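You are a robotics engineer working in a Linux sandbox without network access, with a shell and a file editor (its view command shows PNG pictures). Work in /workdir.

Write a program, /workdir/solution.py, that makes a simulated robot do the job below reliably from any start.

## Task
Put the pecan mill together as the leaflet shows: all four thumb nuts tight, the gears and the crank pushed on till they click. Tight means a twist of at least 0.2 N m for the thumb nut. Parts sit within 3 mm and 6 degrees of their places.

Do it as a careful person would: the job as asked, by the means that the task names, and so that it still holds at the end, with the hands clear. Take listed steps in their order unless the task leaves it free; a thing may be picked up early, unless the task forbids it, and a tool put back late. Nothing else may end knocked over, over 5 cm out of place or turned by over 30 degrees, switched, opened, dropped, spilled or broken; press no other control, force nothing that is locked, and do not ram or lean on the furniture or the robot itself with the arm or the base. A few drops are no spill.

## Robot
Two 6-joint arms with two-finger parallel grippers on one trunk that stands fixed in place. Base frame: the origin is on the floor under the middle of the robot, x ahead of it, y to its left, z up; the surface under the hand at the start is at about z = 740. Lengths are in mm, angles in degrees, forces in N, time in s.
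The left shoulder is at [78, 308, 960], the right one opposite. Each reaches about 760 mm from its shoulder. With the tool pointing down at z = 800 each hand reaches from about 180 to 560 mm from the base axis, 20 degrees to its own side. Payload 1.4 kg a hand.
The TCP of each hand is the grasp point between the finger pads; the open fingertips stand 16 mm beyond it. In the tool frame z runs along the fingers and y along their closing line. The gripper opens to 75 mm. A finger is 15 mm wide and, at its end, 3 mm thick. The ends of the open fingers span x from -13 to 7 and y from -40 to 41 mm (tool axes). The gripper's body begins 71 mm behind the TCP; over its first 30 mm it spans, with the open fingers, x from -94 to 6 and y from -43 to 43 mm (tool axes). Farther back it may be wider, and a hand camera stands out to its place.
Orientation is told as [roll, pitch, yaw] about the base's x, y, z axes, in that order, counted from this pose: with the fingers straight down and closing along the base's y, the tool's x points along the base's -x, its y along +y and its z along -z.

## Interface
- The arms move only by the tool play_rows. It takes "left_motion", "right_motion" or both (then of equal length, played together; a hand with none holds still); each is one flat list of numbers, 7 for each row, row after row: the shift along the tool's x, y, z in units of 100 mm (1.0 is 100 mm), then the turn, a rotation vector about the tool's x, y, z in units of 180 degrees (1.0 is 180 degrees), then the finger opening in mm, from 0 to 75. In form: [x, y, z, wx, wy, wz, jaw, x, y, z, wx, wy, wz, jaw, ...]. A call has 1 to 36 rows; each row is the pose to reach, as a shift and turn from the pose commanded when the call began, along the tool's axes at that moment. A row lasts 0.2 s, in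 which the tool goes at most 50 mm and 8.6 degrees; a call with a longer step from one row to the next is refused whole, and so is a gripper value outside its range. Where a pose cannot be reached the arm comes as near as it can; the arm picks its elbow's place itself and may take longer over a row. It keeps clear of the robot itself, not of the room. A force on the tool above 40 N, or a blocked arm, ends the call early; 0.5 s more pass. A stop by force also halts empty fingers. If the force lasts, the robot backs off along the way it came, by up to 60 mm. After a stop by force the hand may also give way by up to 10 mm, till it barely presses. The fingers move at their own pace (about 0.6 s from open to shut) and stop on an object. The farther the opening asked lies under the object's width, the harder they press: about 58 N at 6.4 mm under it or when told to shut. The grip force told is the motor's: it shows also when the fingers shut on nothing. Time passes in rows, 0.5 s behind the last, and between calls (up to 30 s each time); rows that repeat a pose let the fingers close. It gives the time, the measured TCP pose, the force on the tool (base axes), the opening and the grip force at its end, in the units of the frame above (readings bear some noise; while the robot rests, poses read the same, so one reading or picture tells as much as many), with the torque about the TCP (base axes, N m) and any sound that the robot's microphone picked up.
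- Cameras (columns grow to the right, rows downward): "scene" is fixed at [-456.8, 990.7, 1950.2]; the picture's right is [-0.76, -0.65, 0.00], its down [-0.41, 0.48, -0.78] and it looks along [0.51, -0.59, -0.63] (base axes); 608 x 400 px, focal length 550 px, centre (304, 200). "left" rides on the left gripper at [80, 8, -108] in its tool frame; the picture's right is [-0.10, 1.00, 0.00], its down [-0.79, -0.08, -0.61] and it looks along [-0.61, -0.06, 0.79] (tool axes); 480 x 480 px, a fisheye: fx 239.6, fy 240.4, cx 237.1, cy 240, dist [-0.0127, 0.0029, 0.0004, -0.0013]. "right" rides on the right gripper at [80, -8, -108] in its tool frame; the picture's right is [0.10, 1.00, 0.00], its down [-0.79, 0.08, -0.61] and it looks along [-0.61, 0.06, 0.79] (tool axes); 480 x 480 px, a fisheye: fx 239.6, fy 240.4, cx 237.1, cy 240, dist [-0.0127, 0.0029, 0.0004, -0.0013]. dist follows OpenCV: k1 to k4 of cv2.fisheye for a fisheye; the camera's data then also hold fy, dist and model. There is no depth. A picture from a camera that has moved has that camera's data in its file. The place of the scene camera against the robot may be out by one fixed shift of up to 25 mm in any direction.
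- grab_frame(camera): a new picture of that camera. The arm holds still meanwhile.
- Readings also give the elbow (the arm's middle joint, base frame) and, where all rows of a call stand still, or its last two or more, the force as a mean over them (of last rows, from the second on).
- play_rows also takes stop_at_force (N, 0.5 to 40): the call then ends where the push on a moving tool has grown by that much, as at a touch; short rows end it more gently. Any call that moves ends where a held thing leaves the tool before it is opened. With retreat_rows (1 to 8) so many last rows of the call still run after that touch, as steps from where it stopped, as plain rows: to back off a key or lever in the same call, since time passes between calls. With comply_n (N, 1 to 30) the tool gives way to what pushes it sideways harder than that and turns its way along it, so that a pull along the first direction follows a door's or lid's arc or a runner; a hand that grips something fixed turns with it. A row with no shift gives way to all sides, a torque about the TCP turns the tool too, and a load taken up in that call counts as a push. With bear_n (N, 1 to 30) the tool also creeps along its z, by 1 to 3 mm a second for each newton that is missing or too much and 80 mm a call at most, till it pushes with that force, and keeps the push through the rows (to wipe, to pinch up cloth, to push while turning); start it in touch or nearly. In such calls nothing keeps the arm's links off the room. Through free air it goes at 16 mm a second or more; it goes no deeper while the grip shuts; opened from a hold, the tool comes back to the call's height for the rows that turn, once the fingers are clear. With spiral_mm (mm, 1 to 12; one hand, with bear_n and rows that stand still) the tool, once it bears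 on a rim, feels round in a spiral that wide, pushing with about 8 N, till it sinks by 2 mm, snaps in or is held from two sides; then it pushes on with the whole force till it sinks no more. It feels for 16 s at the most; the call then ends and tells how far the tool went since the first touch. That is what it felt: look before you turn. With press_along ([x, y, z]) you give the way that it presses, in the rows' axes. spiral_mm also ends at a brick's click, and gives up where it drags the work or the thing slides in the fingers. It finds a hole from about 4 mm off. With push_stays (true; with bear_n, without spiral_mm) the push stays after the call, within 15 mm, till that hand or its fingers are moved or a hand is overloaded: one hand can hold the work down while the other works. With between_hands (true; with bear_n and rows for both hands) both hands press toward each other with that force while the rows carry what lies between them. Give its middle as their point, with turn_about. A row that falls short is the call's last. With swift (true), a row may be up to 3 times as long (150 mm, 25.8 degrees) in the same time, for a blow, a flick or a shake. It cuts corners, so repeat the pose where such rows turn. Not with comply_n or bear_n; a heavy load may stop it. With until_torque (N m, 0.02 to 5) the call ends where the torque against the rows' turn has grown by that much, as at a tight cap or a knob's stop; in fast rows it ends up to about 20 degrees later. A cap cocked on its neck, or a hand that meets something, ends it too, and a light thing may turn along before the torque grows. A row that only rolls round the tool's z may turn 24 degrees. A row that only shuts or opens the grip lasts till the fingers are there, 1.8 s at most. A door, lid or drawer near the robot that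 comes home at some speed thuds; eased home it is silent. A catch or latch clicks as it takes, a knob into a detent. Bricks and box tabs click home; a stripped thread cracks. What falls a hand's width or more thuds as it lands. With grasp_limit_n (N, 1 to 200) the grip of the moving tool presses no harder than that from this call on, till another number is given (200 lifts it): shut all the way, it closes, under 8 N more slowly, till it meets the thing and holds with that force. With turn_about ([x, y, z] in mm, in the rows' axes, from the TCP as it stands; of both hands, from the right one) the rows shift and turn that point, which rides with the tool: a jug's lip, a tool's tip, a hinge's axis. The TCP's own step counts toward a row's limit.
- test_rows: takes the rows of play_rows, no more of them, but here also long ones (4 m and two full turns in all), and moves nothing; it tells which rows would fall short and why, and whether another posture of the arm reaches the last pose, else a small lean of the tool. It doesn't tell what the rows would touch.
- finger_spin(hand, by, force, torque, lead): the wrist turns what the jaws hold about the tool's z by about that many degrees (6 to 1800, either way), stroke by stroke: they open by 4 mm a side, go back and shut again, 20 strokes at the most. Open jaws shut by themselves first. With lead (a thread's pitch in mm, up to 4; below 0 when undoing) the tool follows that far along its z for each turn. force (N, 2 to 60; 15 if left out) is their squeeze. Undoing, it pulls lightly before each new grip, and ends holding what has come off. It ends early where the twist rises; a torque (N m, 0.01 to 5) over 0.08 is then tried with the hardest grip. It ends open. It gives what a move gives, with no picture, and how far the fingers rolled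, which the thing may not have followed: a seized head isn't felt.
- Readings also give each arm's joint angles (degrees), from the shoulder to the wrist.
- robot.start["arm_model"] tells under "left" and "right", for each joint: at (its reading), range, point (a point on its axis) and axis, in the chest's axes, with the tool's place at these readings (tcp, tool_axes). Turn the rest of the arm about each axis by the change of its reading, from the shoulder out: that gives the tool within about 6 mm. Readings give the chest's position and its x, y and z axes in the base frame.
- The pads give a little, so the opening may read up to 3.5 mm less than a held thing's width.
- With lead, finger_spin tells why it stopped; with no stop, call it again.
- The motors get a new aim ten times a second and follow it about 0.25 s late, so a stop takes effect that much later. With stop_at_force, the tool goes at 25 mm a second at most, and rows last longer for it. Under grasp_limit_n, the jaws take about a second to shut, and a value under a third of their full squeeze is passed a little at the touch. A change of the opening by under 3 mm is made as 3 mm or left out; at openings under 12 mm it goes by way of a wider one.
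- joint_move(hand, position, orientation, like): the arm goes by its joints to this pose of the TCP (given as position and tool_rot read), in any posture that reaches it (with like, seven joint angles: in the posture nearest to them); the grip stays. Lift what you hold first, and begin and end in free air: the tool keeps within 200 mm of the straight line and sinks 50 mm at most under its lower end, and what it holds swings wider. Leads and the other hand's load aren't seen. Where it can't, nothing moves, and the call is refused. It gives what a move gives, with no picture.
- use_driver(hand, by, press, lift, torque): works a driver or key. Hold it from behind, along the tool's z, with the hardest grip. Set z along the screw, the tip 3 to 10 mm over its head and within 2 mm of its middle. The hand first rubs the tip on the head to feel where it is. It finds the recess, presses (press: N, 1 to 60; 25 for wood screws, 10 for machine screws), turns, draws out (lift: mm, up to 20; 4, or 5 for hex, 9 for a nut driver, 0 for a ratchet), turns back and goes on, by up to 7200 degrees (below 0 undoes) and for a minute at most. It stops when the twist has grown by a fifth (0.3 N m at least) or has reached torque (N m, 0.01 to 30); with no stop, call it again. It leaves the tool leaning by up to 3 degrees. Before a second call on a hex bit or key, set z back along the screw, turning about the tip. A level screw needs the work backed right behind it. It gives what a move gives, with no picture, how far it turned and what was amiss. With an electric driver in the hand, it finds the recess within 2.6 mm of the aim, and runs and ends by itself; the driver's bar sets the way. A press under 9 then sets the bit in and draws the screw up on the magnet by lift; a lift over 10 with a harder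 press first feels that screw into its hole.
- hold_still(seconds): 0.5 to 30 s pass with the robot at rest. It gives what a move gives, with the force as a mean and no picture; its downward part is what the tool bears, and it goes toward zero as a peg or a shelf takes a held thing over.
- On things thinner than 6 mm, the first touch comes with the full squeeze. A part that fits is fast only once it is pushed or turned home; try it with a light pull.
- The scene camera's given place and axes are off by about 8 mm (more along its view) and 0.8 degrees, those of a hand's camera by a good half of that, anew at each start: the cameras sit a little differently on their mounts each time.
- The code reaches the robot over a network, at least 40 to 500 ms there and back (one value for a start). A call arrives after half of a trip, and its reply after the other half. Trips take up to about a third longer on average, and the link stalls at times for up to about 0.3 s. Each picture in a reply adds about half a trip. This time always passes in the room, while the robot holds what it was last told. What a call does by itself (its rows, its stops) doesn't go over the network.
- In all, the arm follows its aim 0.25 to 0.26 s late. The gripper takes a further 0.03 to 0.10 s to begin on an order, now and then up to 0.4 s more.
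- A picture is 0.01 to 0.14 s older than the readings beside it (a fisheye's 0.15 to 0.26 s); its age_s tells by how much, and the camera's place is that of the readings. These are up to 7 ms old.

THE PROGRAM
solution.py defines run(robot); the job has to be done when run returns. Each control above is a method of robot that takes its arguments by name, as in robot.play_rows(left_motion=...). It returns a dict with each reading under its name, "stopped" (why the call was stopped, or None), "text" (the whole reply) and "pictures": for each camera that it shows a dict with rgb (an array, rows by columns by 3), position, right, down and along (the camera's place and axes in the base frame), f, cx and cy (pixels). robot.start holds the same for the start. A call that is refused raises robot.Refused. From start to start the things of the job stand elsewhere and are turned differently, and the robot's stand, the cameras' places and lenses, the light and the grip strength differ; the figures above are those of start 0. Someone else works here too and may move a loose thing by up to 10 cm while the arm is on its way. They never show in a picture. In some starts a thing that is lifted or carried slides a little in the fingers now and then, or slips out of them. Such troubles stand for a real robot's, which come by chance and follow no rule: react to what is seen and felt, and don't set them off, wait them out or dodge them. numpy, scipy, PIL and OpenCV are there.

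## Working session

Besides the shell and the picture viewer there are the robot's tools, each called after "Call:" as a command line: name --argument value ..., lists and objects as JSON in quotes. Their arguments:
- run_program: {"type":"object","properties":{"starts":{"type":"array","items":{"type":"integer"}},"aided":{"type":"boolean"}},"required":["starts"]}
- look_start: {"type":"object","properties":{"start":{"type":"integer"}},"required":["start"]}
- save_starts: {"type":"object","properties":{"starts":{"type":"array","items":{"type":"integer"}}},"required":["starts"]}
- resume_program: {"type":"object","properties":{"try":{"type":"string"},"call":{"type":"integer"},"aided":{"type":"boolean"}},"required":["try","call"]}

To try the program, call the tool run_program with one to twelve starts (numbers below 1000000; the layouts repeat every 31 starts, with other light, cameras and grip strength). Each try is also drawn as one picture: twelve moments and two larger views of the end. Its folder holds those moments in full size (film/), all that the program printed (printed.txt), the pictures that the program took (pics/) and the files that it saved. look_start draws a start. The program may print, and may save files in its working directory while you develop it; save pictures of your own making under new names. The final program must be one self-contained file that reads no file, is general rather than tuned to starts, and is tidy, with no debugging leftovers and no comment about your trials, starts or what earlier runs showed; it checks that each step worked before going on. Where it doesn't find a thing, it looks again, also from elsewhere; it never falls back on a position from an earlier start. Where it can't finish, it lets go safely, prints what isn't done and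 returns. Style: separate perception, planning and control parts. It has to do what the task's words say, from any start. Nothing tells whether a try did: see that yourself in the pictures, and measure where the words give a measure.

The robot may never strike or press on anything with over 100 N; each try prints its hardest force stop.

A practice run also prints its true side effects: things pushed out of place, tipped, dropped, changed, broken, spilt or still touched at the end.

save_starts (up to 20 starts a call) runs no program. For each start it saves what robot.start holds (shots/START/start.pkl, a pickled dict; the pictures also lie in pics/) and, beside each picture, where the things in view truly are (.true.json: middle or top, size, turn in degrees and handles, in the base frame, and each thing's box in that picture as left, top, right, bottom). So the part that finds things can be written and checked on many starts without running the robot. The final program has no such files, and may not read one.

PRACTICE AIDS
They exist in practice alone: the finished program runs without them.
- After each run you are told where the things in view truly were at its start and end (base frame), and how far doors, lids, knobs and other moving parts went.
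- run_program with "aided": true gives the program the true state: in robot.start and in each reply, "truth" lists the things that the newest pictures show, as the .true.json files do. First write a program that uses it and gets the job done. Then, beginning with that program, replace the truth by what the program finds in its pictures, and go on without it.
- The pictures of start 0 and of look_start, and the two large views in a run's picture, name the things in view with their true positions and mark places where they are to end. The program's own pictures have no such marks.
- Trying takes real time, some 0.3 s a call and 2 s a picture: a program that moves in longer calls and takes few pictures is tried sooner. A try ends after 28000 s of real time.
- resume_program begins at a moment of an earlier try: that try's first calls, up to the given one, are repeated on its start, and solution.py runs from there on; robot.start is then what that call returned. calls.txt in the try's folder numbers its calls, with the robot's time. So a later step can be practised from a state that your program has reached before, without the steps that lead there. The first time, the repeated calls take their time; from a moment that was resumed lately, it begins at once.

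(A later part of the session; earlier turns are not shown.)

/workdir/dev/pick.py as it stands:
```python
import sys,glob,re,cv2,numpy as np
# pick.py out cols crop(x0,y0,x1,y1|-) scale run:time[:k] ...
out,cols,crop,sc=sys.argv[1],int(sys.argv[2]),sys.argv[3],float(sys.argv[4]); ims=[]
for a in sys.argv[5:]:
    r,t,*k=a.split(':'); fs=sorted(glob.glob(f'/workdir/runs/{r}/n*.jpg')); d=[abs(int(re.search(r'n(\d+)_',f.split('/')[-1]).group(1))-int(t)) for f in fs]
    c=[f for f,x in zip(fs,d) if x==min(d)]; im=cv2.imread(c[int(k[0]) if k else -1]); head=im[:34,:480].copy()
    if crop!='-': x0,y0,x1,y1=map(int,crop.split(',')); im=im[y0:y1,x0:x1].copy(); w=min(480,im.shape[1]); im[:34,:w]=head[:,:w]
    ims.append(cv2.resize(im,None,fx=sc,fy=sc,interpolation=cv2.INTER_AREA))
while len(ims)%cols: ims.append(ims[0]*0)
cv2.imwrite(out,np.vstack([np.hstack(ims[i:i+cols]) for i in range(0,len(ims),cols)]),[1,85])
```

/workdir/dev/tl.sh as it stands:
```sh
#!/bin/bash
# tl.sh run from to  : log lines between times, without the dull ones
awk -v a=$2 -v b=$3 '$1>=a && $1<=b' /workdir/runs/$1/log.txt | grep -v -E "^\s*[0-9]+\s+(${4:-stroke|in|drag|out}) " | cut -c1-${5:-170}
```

```bash
cd /workdir; dev/tl.sh 040_start120 2770 2880 "drag|in|stroke|held|mill" 140;  dev/tl.sh 040_start121 2590 2655 "drag|in|stroke|held|mill" 140; python3 dev/pick.py v/a.jpg 4 150,150,810,810 0.6 040_start120:2845 040_start120:2853 040_start120:2860 040_start120:2868 040_start121:2620 040_start121:2630 040_start121:2637 040_start121:2645
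```

```text
 2777   mouth [50.0 -121.6 113.9] [TRUE [[49.0 -119.6 114.0] -111 91 [842.0 866.0]]]
 2784   braces 7 short -1.5 
 2801   press 8 True [-0.9 -0.7 1.6] [-5.9 5.0 -0.8] [-5.7 1.1 -5.0] 
 2803   press 12 True [-0.1 -1.4 2.2] [-9.0 8.0 0.2] [-5.6 1.1 -4.9] 
 2807   press 16 True [0.6 -3.0 2.8] [-10.7 9.8 -0.4] [-6.8 2.3 -4.8] heard: snap
 2829   confirm crank 0.41 [-0.2 -0.9 1.0 0.5 1.3 1.5] [TRUE [[20.8 -96.7 86.0] 0 90 [786.0 865.0]]]
 2837   confirm crank 0.42 [-0.4 -0.2 1.6 0.4 -0.1 -0.8] [TRUE [[20.8 -96.7 86.0] 0 90 [786.0 865.0]]]
 2850   confirm crank 0.59 [-0.9 -0.6 2.0 0.5 -0.1 2.2] [TRUE [[20.8 -96.7 86.0] 0 90 [786.0 865.0]]]
 2864   confirm crank 0.48 [2.4 0.9 -1.2 0.5 4.1 3.1] [TRUE [[20.8 -96.7 86.0] 0 90 [786.0 865.0]]]
 2872   confirm crank 0.38 [-0.7 -1.1 1.1 -1.1 0.5 -2.0] [TRUE [[20.8 -96.7 86.0] 0 90 [786.0 865.0]]]
 2877   confirm crank 0.44 [-0.7 -0.2 0.8 0.9 2.5 -1.2] [TRUE [[20.8 -96.7 86.0] 0 90 [786.0 865.0]]]
 2877 TROUBLE the crank is not where it was @put_in>confirm
 2608   confirm crank 0.51 [0.3 1.1 0.4 -0.3 0.8 -0.9] [TRUE [[20.3 -97.3 86.0] 0 90 [786.0 865.0]]]
 2623   confirm crank 0.6 [-0.6 1.8 1.2 -0.8 -1.9 1.7] [TRUE [[19.3 -97.4 86.0] 0 90 [786.0 865.0]]]
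 2628   confirm crank 0.5 [-1.0 1.3 0.4 3.3 0.1 -0.6] [TRUE [[19.3 -97.4 86.0] 0 90 [786.0 865.0]]]
 2638   confirm crank 0.39 [0.0 1.2 1.4 2.8 0.2 -1.4] [TRUE [[19.3 -97.4 86.0] 0 90 [786.0 865.0]]]
 2646   confirm crank 0.61 [6.4 2.3 -2.6 -1.6 2.0 5.0] [TRUE [[19.3 -97.4 86.0] 0 90 [786.0 865.0]]]
 2652   confirm crank 0.6 [-0.4 1.8 0.8 0.8 3.1 3.6] [TRUE [[19.3 -97.4 86.0] 0 90 [786.0 865.0]]]
 2652 TROUBLE the crank is not where it was @put_in>confirm
```

View /workdir/v/a.jpg

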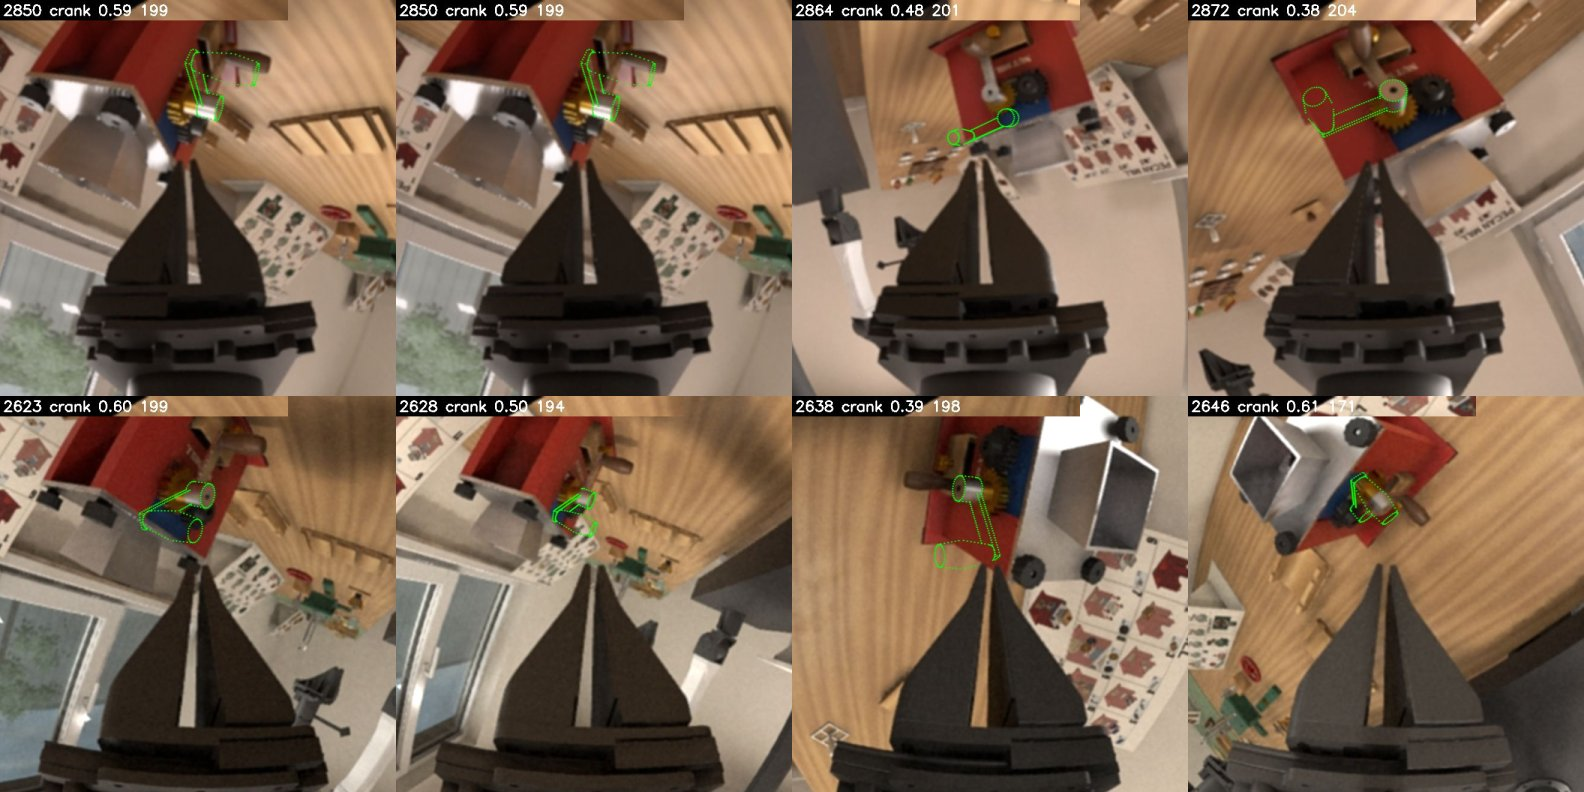

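```bash
cd /workdir; ls; wc -l src/*; cat mk.sh; cat dev/ed.py
```

```text
__pycache__
data
dev
loc.py
mk.sh
mont.py
pics
runs
shots
solution.py
src
src_038
src_040
start0
tab.py
tab2.py
v
    13 src/00_head.py
    88 src/10_geometry.py
   117 src/20_shapes.py
   107 src/25_parts.py
   230 src/30_vision.py
   193 src/40_arms.py
    71 src/42_bench.py
   206 src/43_finder.py
   100 src/44_sights.py
   168 src/45_kit.py
    93 src/48_bench.py
   145 src/50_planning.py
   312 src/52_transfer.py
   136 src/54_millplan.py
   215 src/60_control.py
   168 src/62_shop.py
   234 src/64_handling.py
   404 src/66_fitting.py
    83 src/70_job.py
  3083 total
#!/bin/bash
# usage: mk.sh            -> final solution.py (debug lines stripped)
#        mk.sh w 'stmt'   -> dev build with dev/w.py and extra statements
cd /workdir
if [ $# = 0 ]; then (for f in src/*.py; do grep -v '  #D$' $f; echo; echo; done) | python3 -c "import sys;print(sys.stdin.read().rstrip())" > solution.py
else (for f in src/*.py; do cat $f; echo; echo; done; cat dev/$1.py; echo "$2") > solution.py; fi
python3 -m py_compile solution.py
import glob
def ed(old,new,count=1):
    hits=[f for f in glob.glob('/workdir/src/*.py')+['/workdir/dev/w.py'] if old in open(f).read()]
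    assert len(hits)==1,(old[:60],hits)
    s=open(hits[0]).read(); assert count==0 or s.count(old)==count,(old[:60],s.count(old))
    open(hits[0],'w').write(s.replace(old,new))
def fn(name,new,indent=''):
    """replace a whole def/class by name"""
    import re
    pat=re.compile(r'^'+indent+r'(def|class) '+name+r'\b.*?(?=^\s*\n(?:\s*\n)*(?:'+(r' {0,%d}'%len(indent))+r')\S|\Z)',re.S|re.M)
    hits=[f for f in glob.glob('/workdir/src/*.py') if pat.search(open(f).read())]
    assert len(hits)==1,(name,hits)
    s=open(hits[0]).read(); assert len(pat.findall(s))==1,name
    open(hits[0],'w').write(pat.sub(lambda m:new.strip('\n')+'\n' if new.strip() else '',s))
```

```bash
cd /workdir; cat src/60_control.py src/62_shop.py
```

```text
# ---------------------------------------------------------------- control: one arm

STIFFNESS = np.array([80.0, 80.0, 80.0, 10.0, 10.0, 10.0])  # N m a radian
FRICTION = np.array([0.22, 0.7, 0.42, 0.45, 0.45, 0.45])  # degrees by which each joint trails its aim


class Trouble(Exception):
    """A step has not worked out."""


class Stopped(Trouble):
    """The robot has ended a move early."""


class NoWay(Trouble):
    """A hand cannot get to a pose."""


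class OutOfReach(Trouble):
    """The hands cannot work at a seat as the mill stands."""


class MillAstray(Trouble):
    """The mill does not show where it should."""


class PartAstray(Trouble):
    def __init__(self, part):
        super().__init__(f"the {part.kind.name} is not where it was")
        self.part = part


class Link:
    """The robot, with its newest readings and the sounds that it has heard."""

    def __init__(self, robot):
        self.robot, self.reply, self.heard = robot, robot.start, ""

    def play(self, **arguments):
        self.reply = self.robot.play_rows(**arguments)
        self.heard += "".join(line for line in self.reply["text"].splitlines() if "heard" in line)
        count_call(self.reply)  #D
        return self.reply["stopped"] or ("out of reach" in self.reply["text"] and "out of reach")

    @property
    def clicked(self):
        return "snap" in self.heard or "click" in self.heard

    def settle(self, hand):
        """Makes the pose that a hand is told to keep the one that it has."""
        with suppress(self.robot.Refused):
            self.reply = self.robot.joint_move(hand=hand, position=list(self.reply[f"{hand}_position"]),
                                               orientation=list(self.reply[f"{hand}_tool_rot"]))

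    def picture(self, camera):
        count_call(None)  #D
        return self.robot.grab_frame(camera=camera)["pictures"][camera]


class Hand:
    """One arm and its gripper. Poses are true ones; `aim` is what the soft joints were last told."""

    def __init__(self, link, name):
        self.link, self.name, self.side, self.jaw, self.hold = link, name, SIDES[name], OPEN, None
        self.aim, self.goal, self.trim, self.bumps = self.joints, self.joints, np.zeros(6), []
        self.arm = Arm(self.side, inv(self.read_pose) @ camera_pose(link.reply["pictures"][name]))

    def read(self, what):
        return np.array(self.link.reply[f"{self.name}_{what}"], float)

    @property
    def read_pose(self):
        rotation = Rotation.from_euler("xyz", self.read("tool_rot"), degrees=True).as_matrix()
        return pose(self.read("position"), rotation * (-1, 1, -1))

    @property
    def joints(self):
        told = np.delete(self.read("joint angles"), 2)
        return told + np.clip(np.nan_to_num(solve(self.side, self.read_pose) - told), -0.05, 0.05)

    @property
    def tool(self):
        return self.arm.tool(self.joints)

    @property
    def width(self):
        return float(self.read("grip_width"))

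    def twist(self, axis):
        """The torque that the hand bears about the z axis of a pose."""
        lever = (self.tool - axis)[:3, 3] / 1000
        return (self.read("wrist_torque") + np.cross(lever, self.read("force"))) @ axis[:3, 2]

    def rows(self, aims, jaws):
        here = inv(chain(self.side, self.aim)[1])
        steps = pose_step(here @ chain(self.side, np.array(aims))[1])
        return np.c_[steps / (100, 100, 100, 180, 180, 180), jaws].ravel().tolist()

    def fine_steps(self, aims, last, millimetres=48.0, degrees=8.4):
        """For each aim the steps through joint space, each short enough for a row, that lead to it."""
        steps = []
        for aim in aims:
            for count in range(1, 200):
                way = last + np.linspace(0, 1, count + 1)[:, None] * (aim - last)
                tools = chain(self.side, way)[1]
                far, wide = gap(tools[:-1], tools[1:])
                if far.max() < millimetres and wide.max() < degrees:
                    break
            steps.append(way[1:])
            last = aim
        return steps

    def play(self, aims, jaw=None):
        """Runs through joint aims, with one opening for all or for each."""
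        steps = self.fine_steps(np.clip(aims, LIMITS[:, 0], LIMITS[:, 1]), self.aim)
        jaws = np.broadcast_to(np.clip(self.jaw if jaw is None else jaw, 0, OPEN), len(steps))
        aims, jaws = np.vstack(steps), np.repeat(jaws, [len(s) for s in steps])
        for k in range(0, len(aims), 36):
            rows = slice(k, k + 36)
            stop = self.link.play(**{f"{self.name}_motion": self.rows(aims[rows], jaws[rows])})
            self.aim, self.jaw = aims[rows][-1], float(jaws[rows][-1])
            if stop:
                log("  STOP", self.name, "at", self.joints, "rows", aims[rows][0], aims[rows][-1], [l for l in self.link.reply["text"].splitlines() if "reach" in l or "stop" in l][:2])  #D
                if not self.link.reply["stopped"]:
                    self.link.settle(self.name)
                self.aim = self.goal = self.joints
                raise Stopped(f"the {self.name} arm stopped: {stop}")

    def straining(self, joints, force, torque=(0, 0, 0)):
        """The aim at which the arm bears its load at a joint position, and exerts a force and a torque."""
        if np.isnan(joints).any():
            raise Trouble(f"the {self.name} arm is too short")
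        weight, centre = self.hold.load if self.hold else (0.0, np.zeros(3))
        lever = chain(self.side, joints)[1][:3, :3] @ centre / 1000
        wrench = np.r_[force + weight * Z, torque + np.cross(lever, weight * Z)]
        return joints + self.trim + np.degrees(jacobian(self.side, joints).T @ wrench / STIFFNESS)

    def follow(self, way, force=(0, 0, 0), jaw=None):
        """Runs through joint positions, aiming beyond each by the joints' friction."""
        aims, at, lead = [], self.joints, np.zeros(6)
        for joints in way:
            moving = abs(joints - at) > 0.08
            at, lead = np.where(moving, joints, at), np.where(moving, np.sign(joints - at) * FRICTION, lead)
            aims.append(self.straining(joints, force) + lead)
        self.goal = np.array(way[-1])
        self.play(aims, jaw)

    def travel(self, waypoints, jaw=None, pace=35.0):
        """Goes through joint waypoints, so many mm a row, slowing down at each."""
        self.trim, way = np.zeros(6), [self.goal]
        for steps in self.fine_steps(waypoints, self.goal, pace, pace / 5.4):
            way += list(steps[:-1])
            way += [way[-1] + (steps[-1] - way[-1]) * share for share in (0.55, 0.8, 0.93, 1.0)]
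        self.follow(way[1:], jaw=jaw)

    def retrace(self, waypoints):
        """Takes note of where the arm has been stopped on a way, and goes back a little along it."""
        steps = np.vstack([joint_line(a, b) for a, b in zip(waypoints, waypoints[1:])])
        self.bumps.append(self.joints)
        self.travel([steps[max(np.linalg.norm(steps - self.joints, axis=1).argmin() - 8, 0)]], pace=14)

    def glide(self, *tools, pace=4.0, **options):
        """Moves the tool straight through poses, so many mm a row."""
        way = []
        for start, end in zip([self.arm.tool(self.goal), *tools], tools):
            far, wide = gap(start, end)
            way += [blend(start, end, s) for s in np.linspace(0, 1, int(max(far, 2 * wide) / pace) + 2)[1:]]
        self.follow(self.arm.joints(np.array(way + way[-1:])), **options)

    def arrive(self, tool, way_in, within=0.8):
        """Comes to a pose along a short way, again and again, trimming the aim by what it misses."""
        across = np.eye(3) - 0.75 * np.outer(unit(way_in), unit(way_in))
        for _ in range(4):
            self.glide(shift(*-way_in) @ tool, tool, pace=3)
            if np.linalg.norm(across @ (self.tool - tool)[:3, 3]) < within:
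                break
            self.trim = np.clip(self.trim + 0.8 * (self.goal - self.joints), -1, 1)

    def lean(self, tool, force, torque=(0, 0, 0)):
        """Builds up a push at a pose."""
        goal = self.arm.joints(tool)
        last, aim, self.goal = self.aim, self.straining(goal, force, torque), goal
        self.play([last + (aim - last) * min(1, k / 4) for k in range(1, 7)])

    def relax(self):
        """Stops pushing, where the hand is."""
        self.trim = np.zeros(6)
        self.lean(self.tool, np.zeros(3))

    def grip(self, jaw):
        self.play([self.aim] * 2, jaw)

    def withdraw(self, distance=50.0):
        """Draws back along the fingers, as far as the arm allows."""
        tools = backed(self.arm.tool(self.goal)[None], np.linspace(0, distance, 11))[0]
        free = (leeway(self.arm.joints(tools)) > 0) & (clearance(carried(tools, hand_balls(OPEN)), [(ROBOT, np.eye(4))], floor=0) > -3)
        with suppress(Stopped):
            self.glide(tools[max(np.cumprod(free).sum() - 1, 0)], pace=6)

    def look(self):
        return View(self.link.picture(self.name), self.arm, self.width)


class Hold:
    """A part in a hand: the grip as it was meant, as it was taken, and as the newest picture shows it."""

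    def __init__(self, arm, part, grip, miss):
        self.arm, self.part, self.kind, self.meant = arm, part, part.kind, grip
        self.taken = grip.tool @ step_pose(miss * (1, 0, 1, 0, 1, 0))  # shutting fingers centre a part and square it
        self.grip, self.cost, self.matches, self.lost = grip._replace(tool=self.taken), 0.0, [], False
        self.doubt = 2.0 if part.kind in (WHITE, BLUE) else 1.0  # bearings show only their narrow sides

    @property
    def load(self):
        return self.kind.weight, apply(inv(self.grip.tool), self.kind.shape.centre)
# ---------------------------------------------------------------- control: getting about and looking round

UNKNOWN = [(ROBOT, np.eye(4)), (Shape([box((-500, 1500), (-900, 900), (700, OVERHEAD - 30))]), np.eye(4))]
SLIM = 4.0  # the opening at which the fingers hide the least
GAZE = (250, 300, 360)  # distances to look from


class Shop:
    """Both hands, and what they know of the bench."""

    def __init__(self, robot):
        self.link = Link(robot)
        self.hands = [Hand(self.link, name) for name in SIDES]
        self.arms = [hand.arm for hand in self.hands]
        self.calibration, self.bench, self.chance = Calibration(self.arms), None, np.random.default_rng(0)

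    def hand(self, arm):
        return self.hands[self.arms.index(arm)]

    def other(self, hand):
        return self.hands[hand is self.hands[0]]

    def lacking(self):
        return self.bench.lacking(*[hand.hold for hand in self.hands if hand.hold])

    @staticmethod
    def balls(hand, jaw=0.0):
        """Balls round a hand and what it holds, in tool axes."""
        held = [carried(inv(hand.hold.grip.tool), hand.hold.kind.balls)] if hand.hold else []
        return np.vstack([hand_balls(round(max(jaw, hand.width))), *held])

    def body(self, hand):
        return arm_body(hand.side, hand.joints, hand.tool, self.balls(hand))

    def go(self, hand, goal, jaw=None):
        """Takes a hand round all that is known to a pose or to joint angles. If it meets something, it backs off."""
        start, goal = hand.goal, hand.arm.joints(goal) if goal.ndim == 2 else goal
        obstacles = (self.bench.obstacles() if self.bench else UNKNOWN) + [self.body(self.other(hand))]
        for clutter in (self.bench.clutter if self.bench else [], []) if leeway(goal) > -1 else ():
            way, lack = route(hand.arm, start, goal, self.balls(hand, jaw or 0), obstacles + clutter, hand.bumps, self.chance)
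            if lack > 15: log("  route lacks", round(lack), way is not None and len(way), bool(clutter))  #D
            if way is not None:
                try:
                    return hand.travel(way, jaw, max(35 - lack, 14))
                except Stopped as stop:
                    if "left the tool" not in str(stop):
                        hand.retrace([start, *way])
                    raise
        raise NoWay(f"the {hand.name} hand finds no way")

    def park(self, hand):
        if abs(hand.goal - PARK).max() > 5:
            self.go(hand, PARK)

    def call(self, arm):
        """The hand of an arm, with the other one out of its way."""
        hand = self.hand(arm)
        self.park(self.other(hand))
        return hand

    def vantages(self, hand, spot, distances, screens):
        """Joint positions, well clear of all that is known, at which a hand sees a spot past some screens."""
        choices = lookouts(hand.arm, spot, distances, TABLE + 120)
        tools, obstacles = hand.arm.tool(choices), self.bench.obstacles() + self.bench.clutter
        obstacles += [self.body(other) for other in self.hands if other.hold]
        clear = np.isfinite(strain(hand.arm, tools[:, None], OPEN, obstacles, 4.0))
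        clear &= clearance(carried(tools, hand_balls(OPEN)), obstacles) > 25
        for shape, place in screens:
            target = apply(inv(place), [spot])
            if shape.depth(target)[0] > 5 and shape.radius > 50:
                clear[clear] = [not shape.hides(target, eye, 4.0)[0] for eye in (inv(place) @ tools[clear] @ hand.arm.mount)[:, :3, 3]]
        return choices[clear]

    def gaze(self, hand, spot, count):
        """Up to so many pictures of a spot, one after the other, from unlike sides."""
        if self.bench:
            choices = self.vantages(hand, spot, GAZE, self.bench.things() if spot[2] < TABLE + 140 else [])
        else:
            choices = lookouts(hand.arm, spot, GAZE)
        for joints in spread_out(choices, SURVEY, min(count, len(choices))):
            try:
                self.go(self.call(hand.arm), joints, SLIM)
            except (Stopped, NoWay):
                continue
            yield hand.look()

    def gaze_near(self, spot, count):
        """Pictures of a spot by the free hand that is nearer to it, and by the other if these are too few."""
        hands = sorted((hand for hand in self.hands if not hand.hold), key=lambda hand: -hand.side * spot[1])
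        return islice((view for hand in hands for view in self.gaze(hand, spot, count)), count)

    def overview(self):
        views = []
        for hand in self.hands:
            if not hand.hold:
                for joints in SURVEY:
                    self.go(self.call(hand.arm), joints, SLIM)
                    views.append(hand.look())
        return views

    def fit_mounts(self, start):
        """Finds how the cameras sit on the hands."""
        views = []
        for hand in self.hands:
            own = [View(start["pictures"][hand.name], hand.arm, hand.width)]
            hand.travel([PARK], OPEN)
            own.append(hand.look())
            hand.arm.mount = inv(max((fit_mount(view) for view in own), key=lambda fit: fit.score).place)
            views += own
        return views

    def locate_mill(self, views):
        """Finds the frame from closer pictures of where some pictures show red. These are added to them."""
        for count in (4, 7):
            spot = spot_mill(views)[0]
            close = [view for hand in self.hands if not hand.hold for view in self.gaze(hand, spot + 90 * Z, count)]
            views += close
            mill = find_mill(close, spot, self.calibration) if close else None
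            if mill:
                return mill
        raise Trouble("the mill's frame is not to be found")

    def survey(self):
        """Finds the frame, the parts and the free room on the bench."""
        views = self.fit_mounts(self.link.robot.start) + self.overview()
        mill = self.locate_mill(views)
        finds, doubtful = take_stock(views, KIT, Bench(mill.place), self.calibration)
        places = settle(finds, self.calibration)
        self.bench = Bench(mill.place)
        for find, place in zip(finds, places):
            self.bench.add(find.kind, place)
        log("stock", self.bench.mill[:2, 3], round(yaw_of(self.bench.mill)), "lacking", [k.name for k in self.lacking()], [a.errors for a in self.arms])  #D
        self.chart(views)
        if self.lacking():
            self.search(doubtful, views)
            self.chart(views)

    def chart(self, views):
        self.bench.chart(bare_share(views, self.bench.things() + [(CHEST, np.eye(4))]) > 0.5)

    def search(self, spots, views=None):
        """Looks for the lacking parts: at some spots, and then wherever the pictures show the least."""
        views, around = ([], spots[0] if spots else None) if views is None else (views, None)
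        for attempt in range(4):
            if attempt == 2 and around is not None or not (spots or views):
                views, around = views + self.overview(), None
            if attempt or around is None:
                spots = spots[:2] + list(least_seen(views, self.bench, 2, around))
            for spot in spots:
                views += self.gaze_near(np.r_[spot[:2], TABLE + 10], 3)
            finds, spots = take_stock(views, self.lacking(), self.bench, self.calibration, around)
            for find in finds:
                self.bench.add(find.kind, find.place)
            log("search", attempt, len(views), [(f.kind.name, f.place[:3, 3].round(), round(f.score, 2)) for f in finds], "doubtful", np.round(spots))  #D
            if not self.lacking():
                return

    def look_at_mill(self, hand, view, sideways=3.0, yaw=1.0):
        """The mill's place as a hand sees it from where it is, which is what counts for that hand's next moves."""
        held = [(hand.hold.kind.shape, hand.tool @ inv(hand.hold.grip.tool))] if hand.hold else []
        mill, match = sight_mill(view, self.bench, self.calibration, held, sideways, yaw)
        log("  mill", hand.name, round(match, 2), pose_step(inv(self.bench.mill) @ mill))  #D
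        if match < 0.4:
            raise MillAstray("the mill is not where it was")
        far, wide = gap(upright(mill), self.bench.mill)
        if far > 6 or wide > 2.5:
            self.bench.mill = upright(mill)
        return mill
```

```bash
cd /workdir; cat src/64_handling.py
```

```text
# ---------------------------------------------------------------- control: picking up, laying down, handing over

EMPTY = 0.6  # fingers that shut farther hold nothing
SURE = 0.78  # the match at which a part counts as seen where it is expected


def has_hold(hand, width):
    return max(EMPTY, width - 5.5) < hand.width < width + 3.5


def check_hold(hand, view):
    """Measures how a part sits in the fingers. True if it has slid in them; trouble if there is no telling how."""
    hold = hand.hold
    if hand.width < EMPTY:
        raise Trouble(f"the {hold.kind.name} is no longer in the {hand.name} hand")
    tool, match, slid = sight_held(view, hold.kind, hold.taken, hold.doubt, [0.75, *hold.matches][-1])
    log("  held", round(match, 2), "SLID" * slid, pose_step(inv(hold.taken) @ tool), "w", hand.width)  #D
    if slid or match < 0.5: note(view, f"held {match:.2f}", (hold.kind.shape, inv(tool @ hand.arm.mount), [view.hand]))  #D
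    hold.matches.append(match)
    unlike = match < max(0.24, 0.55 * max(hold.matches)) * 0.75 ** hold.part.put_back
    hold.lost = unlike or slid and hold.kind.small and hold.part.put_back < 3 or not has_hold(hand, hold.grip.width)
    if hold.lost:
        raise Trouble(f"the {hold.kind.name} sits askew in the {hand.name} hand")
    hold.grip = hold.grip._replace(tool=tool)
    if slid:
        hold.taken, hold.doubt = tool, 2.0
    return slid


def close_in(shop, pick, doubt, sure, screens=()):
    """Brings the open fingers round a part, looking twice on the way. Gives the pose at which they are to shut."""
    hand, part, planned = shop.hand(pick.arm), pick.part, pick.part.place
    relative = inv(planned) @ pick.place @ pick.grip.tool
    approach, things = -55 * (planned @ relative)[:3, 2], shop.bench.things(part) + list(screens)
    shop.go(hand, shift(*approach) @ planned @ relative, pick.jaw)
    for share, pace in ((0.25, 8), (0, 3)):
        view = hand.look()
        seen, match = sight_part(view, part.kind, part.place, things, doubt + shop.calibration.doubt(view, part.place))
        log("  see", part.kind.name, round(match, 2), pose_step(inv(part.place) @ seen))  #D
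        if match < (sure if share else 0.8 * sure):
            raise PartAstray(part)
        part.place = grounded(part.kind, seen)
        if part in shop.bench.loose and gap(planned, seen)[0] > 12:
            raise Trouble(f"the {part.kind.name} lies a little elsewhere")
        hand.glide(shift(*share * approach) @ seen @ relative, pace=pace)
    return seen @ relative


def seize(hand, pick, tool):
    """Shuts the fingers on a part if they have come round it. Gives by how much they miss their pose."""
    if gap(hand.tool, tool)[0] > 2.5:
        hand.arrive(tool, 8 * tool[:3, 2], 1.5)
    miss = pose_step(inv(tool) @ hand.tool)
    if np.all(abs(miss[:3]) < (5, 7, 6)):
        hand.grip(0)
    log("  shut", miss, "w", hand.width)  #D
    if not has_hold(hand, pick.grip.width):
        pick.part.missed.append(tool)
        hand.grip(pick.jaw)
        hand.withdraw(55)
        raise Trouble(f"the fingers have missed the {pick.part.kind.name}")
    return miss


def take(shop, pick):
    """Picks a part up from the bench."""
    log("take", pick.part.kind.name, pick.part.place[:3, 3].round(), pick.arm.side, "cost", round(pick.cost, 1), "jaw", pick.jaw, "z", (pick.place @ pick.grip.tool)[:3, 2])  #D
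    hand = shop.call(pick.arm)
    tool = close_in(shop, pick, pick.part.doubt, SURE)
    hand.hold = Hold(hand.arm, pick.part, pick.grip, seize(hand, pick, tool))
    shop.bench.loose.remove(pick.part)
    hand.glide(shift(z=40) @ hand.arm.tool(hand.goal), pace=6)
    check_hold(hand, hand.look())
    return hand


def let_go(hand, slack=SEAT_SLACK + 2):
    """Opens the fingers where they are, without a jerk."""
    width, hand.hold = max(hand.hold.grip.width, hand.width), None
    hand.relax()
    hand.grip(min(OPEN, width + slack))


def lay_down(shop, hand, place):
    log("lay", hand.hold.kind.name, place[:3, 3].round())  #D
    hold = hand.hold
    shop.go(hand, shift(z=40) @ place @ hold.grip.tool)
    if check_hold(hand, hand.look()):
        raise Trouble(f"the {hold.kind.name} has slid in the fingers")
    hand.glide(shift(z=4) @ place @ hold.grip.tool)
    hand.glide(shift(z=-1) @ place @ hold.grip.tool, pace=1.5, force=-1.2 * Z)
    log("  down", pose_step(inv(place) @ hand.tool @ inv(hold.grip.tool)))  #D
    let_go(hand, PICK_SLACK)
    hold.part.place = place
    shop.bench.loose.append(hold.part)
    hand.withdraw(55)


def hand_over(shop, giver, put):
    log("hand over", giver.hold.kind.name, "to grip", put.taker.grip.width)  #D
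    shop.go(giver, put.place @ giver.hold.grip.tool)
    if check_hold(giver, giver.look()):
        raise Trouble(f"the {giver.hold.kind.name} has slid in the fingers")
    taker, offered = shop.other(giver), Part(giver.hold.kind, giver.tool @ inv(giver.hold.grip.tool))
    pick = put.taker._replace(part=offered, place=offered.place @ inv(put.place) @ put.taker.place)
    tool = close_in(shop, pick, spread(3, 3, 3, 2, 2, 2), 0.55, [(hand_shape(round(giver.width)), giver.tool)])
    taker.hold = Hold(taker.arm, giver.hold.part, pick.grip, seize(taker, pick, tool))
    taker.relax()
    let_go(giver, 8)
    giver.withdraw()
    shop.park(giver)
    check_hold(taker, taker.look())


def holder(shop):
    return next((hand for hand in shop.hands if hand.hold), None)


def set_aside(shop, hand, mill, kept_free):
    """Lays a held part down where it is out of the way."""
    put = plan_aside(shop.arms, shop.bench, [hand.hold], mill, kept_free, -1.0)
    if not put.hold:
        raise Trouble(f"there is no room for the {hand.hold.kind.name}")
    lay_down(shop, hand, put.place)


def put_back(shop, hand):
    """Lays a part down by touch, however it sits in the fingers: where it was if that can be. Then it is looked for."""
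    hold, bench = hand.hold, shop.bench
    log("put back", hold.kind.name)  #D
    hold.grip, hold.lost = hold.meant, True
    homes = hold.part.place @ hold.kind.turns
    strains = bench_strains(hand.arm, [hold.grip], homes, bench.obstacles(), least=-3.0)[0]
    home = homes[strains.argmin()]
    if strains.min() == np.inf or not has_hold(hand, hold.grip.width):
        put = plan_aside(shop.arms, bench, [hold], bench.mill, footprint((LANE, bench.mill)), -3.0)
        if not put.hold and strains.min() == np.inf:
            raise Trouble(f"there is no room for the {hold.kind.name}")
        home = put.place if put.hold else home
    shop.go(hand, shift(z=45) @ home @ hold.grip.tool)
    for height in range(36, -10, -9):
        hand.glide(tool := shift(z=height) @ home @ hold.grip.tool, pace=3)
        if (hand.tool - tool)[2, 3] > 8:
            break
    let_go(hand, PICK_SLACK + 6)
    hand.withdraw(55)
    shop.search([home[:3, 3]])
    for part in bench.loose:
        if part.kind is hold.kind:
            part.put_back = hold.part.put_back + 1


def move_aside(shop, part, mill, kept_free):
    """Moves a loose part out of the way, if a hand can. The mill is to stand at a place."""
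    for clutter in (shop.bench.clutter, []):
        holds = any_picks(shop.arms, part, shop.bench.obstacles(part) + clutter)
        put = plan_aside(shop.arms, shop.bench, holds, mill, kept_free) if holds else NO_PUT
        if put.hold:
            set_aside(shop, take(shop, put.hold), mill, kept_free)
            return True
    return False


def regrasp(shop, hand, seat):
    bench = shop.bench
    onward = seat_costs(shop.arms, seat, bench.mill, bench.obstacles())
    for clutter in (bench.clutter, []):
        put = plan_regrasp(shop.arms, bench, [hand.hold], onward, bench.obstacles() + clutter, -1.0)
        if put.hold:
            return hand_over(shop, hand, put) if put.taker else lay_down(shop, hand, put.place)
    raise Trouble(f"the {seat.kind.name} cannot be taken anew")


def rake_in(shop, part):
    """Draws a part that no hand can take over the bench, with shut fingers on its top. False if that cannot be either."""
    rake = plan_rake(shop.arms, shop.bench, part)
    if rake:
        log("rake", part.kind.name, part.place[:3, 3].round(), rake.arm.side, round(rake.cost, 1), rake.step, "z", rake.tool[:3, 2])  #D
        hand, grip = shop.call(rake.arm), Grip(inv(part.place) @ shift(z=RAKE_HOVER) @ rake.tool, 0, 0)
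        above = close_in(shop, Pick(0, rake.arm, grip, part, part.place, 0), part.doubt, SURE)
        hand.arrive(above, -6 * Z, 2)
        tool = shift(z=-RAKE_HOVER) @ above
        hand.glide(tool, pace=2)
        hand.lean(tool, -2.2 * Z)
        hand.glide(shift(*rake.step) @ tool, pace=2, force=-2.2 * Z + unit(rake.step))
        log("  raked", (hand.tool - tool)[:3, 3])  #D
        hand.glide(shift(*rake.step + 30 * Z) @ tool)
        hand.withdraw(30)
        shop.bench.loose.remove(part)
        shop.search([part.place[:3, 3] + 0.7 * rake.step])
    return bool(rake)


def make_way(shop, seat):
    """Does something about a part that no hand can bring to its seat."""
    bench = shop.bench
    parts = [part for part in bench.loose if part.kind is seat.kind]
    if seat_costs(shop.arms, seat, bench.mill, bench.obstacles(*bench.loose))[:, seat.kind.handy | (seat.kind is CRANK)].min() == np.inf:
        raise OutOfReach(f"no hand reaches the {seat.kind.name}'s place")
    blocker = find_blocker(shop.arms, bench, seat)
    near = [(Shape([barrel(110, (0, 1))]), upright(part.place)) for part in parts]
    kept_free = np.any([footprint(thing) for thing in near + [(LANE, bench.mill)]], axis=0)
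    part = parts[shop.chance.integers(len(parts))]
    if blocker and move_aside(shop, blocker, bench.mill, kept_free):
        return
    if any_picks(shop.arms, part, bench.obstacles(part)):
        raise OutOfReach(f"no hand can bring the {seat.kind.name} to its place")
    if not rake_in(shop, part):
        raise PartAstray(part)


def fetch(shop, seat):
    """Gets a part into a hand with a grip that can seat it. Gives the hand, and the part's place in the mill's axes."""
    bench, regrasps = shop.bench, 0
    for _ in range(12):
        hand = holder(shop)
        if hand and hand.hold.kind is not seat.kind:
            set_aside(shop, hand, bench.mill, footprint((LANE, bench.mill)))
        elif hand:
            stop = best_stop(hand.hold, seat, bench)
            if stop is not None:
                return hand, stop
            if (regrasps := regrasps + 1) > 3:
                break
            regrasp(shop, hand, seat)
        elif not any(part.kind is seat.kind for part in bench.loose):
            shop.search([])
            if not any(part.kind is seat.kind for part in bench.loose):
                raise Trouble(f"the {seat.kind.name} is not to be found")
        elif pick := plan_fetch(shop.arms, bench, seat):
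            take(shop, pick)
        else:
            make_way(shop, seat)
    raise OutOfReach(f"no good grip on the {seat.kind.name} is to be had")
```

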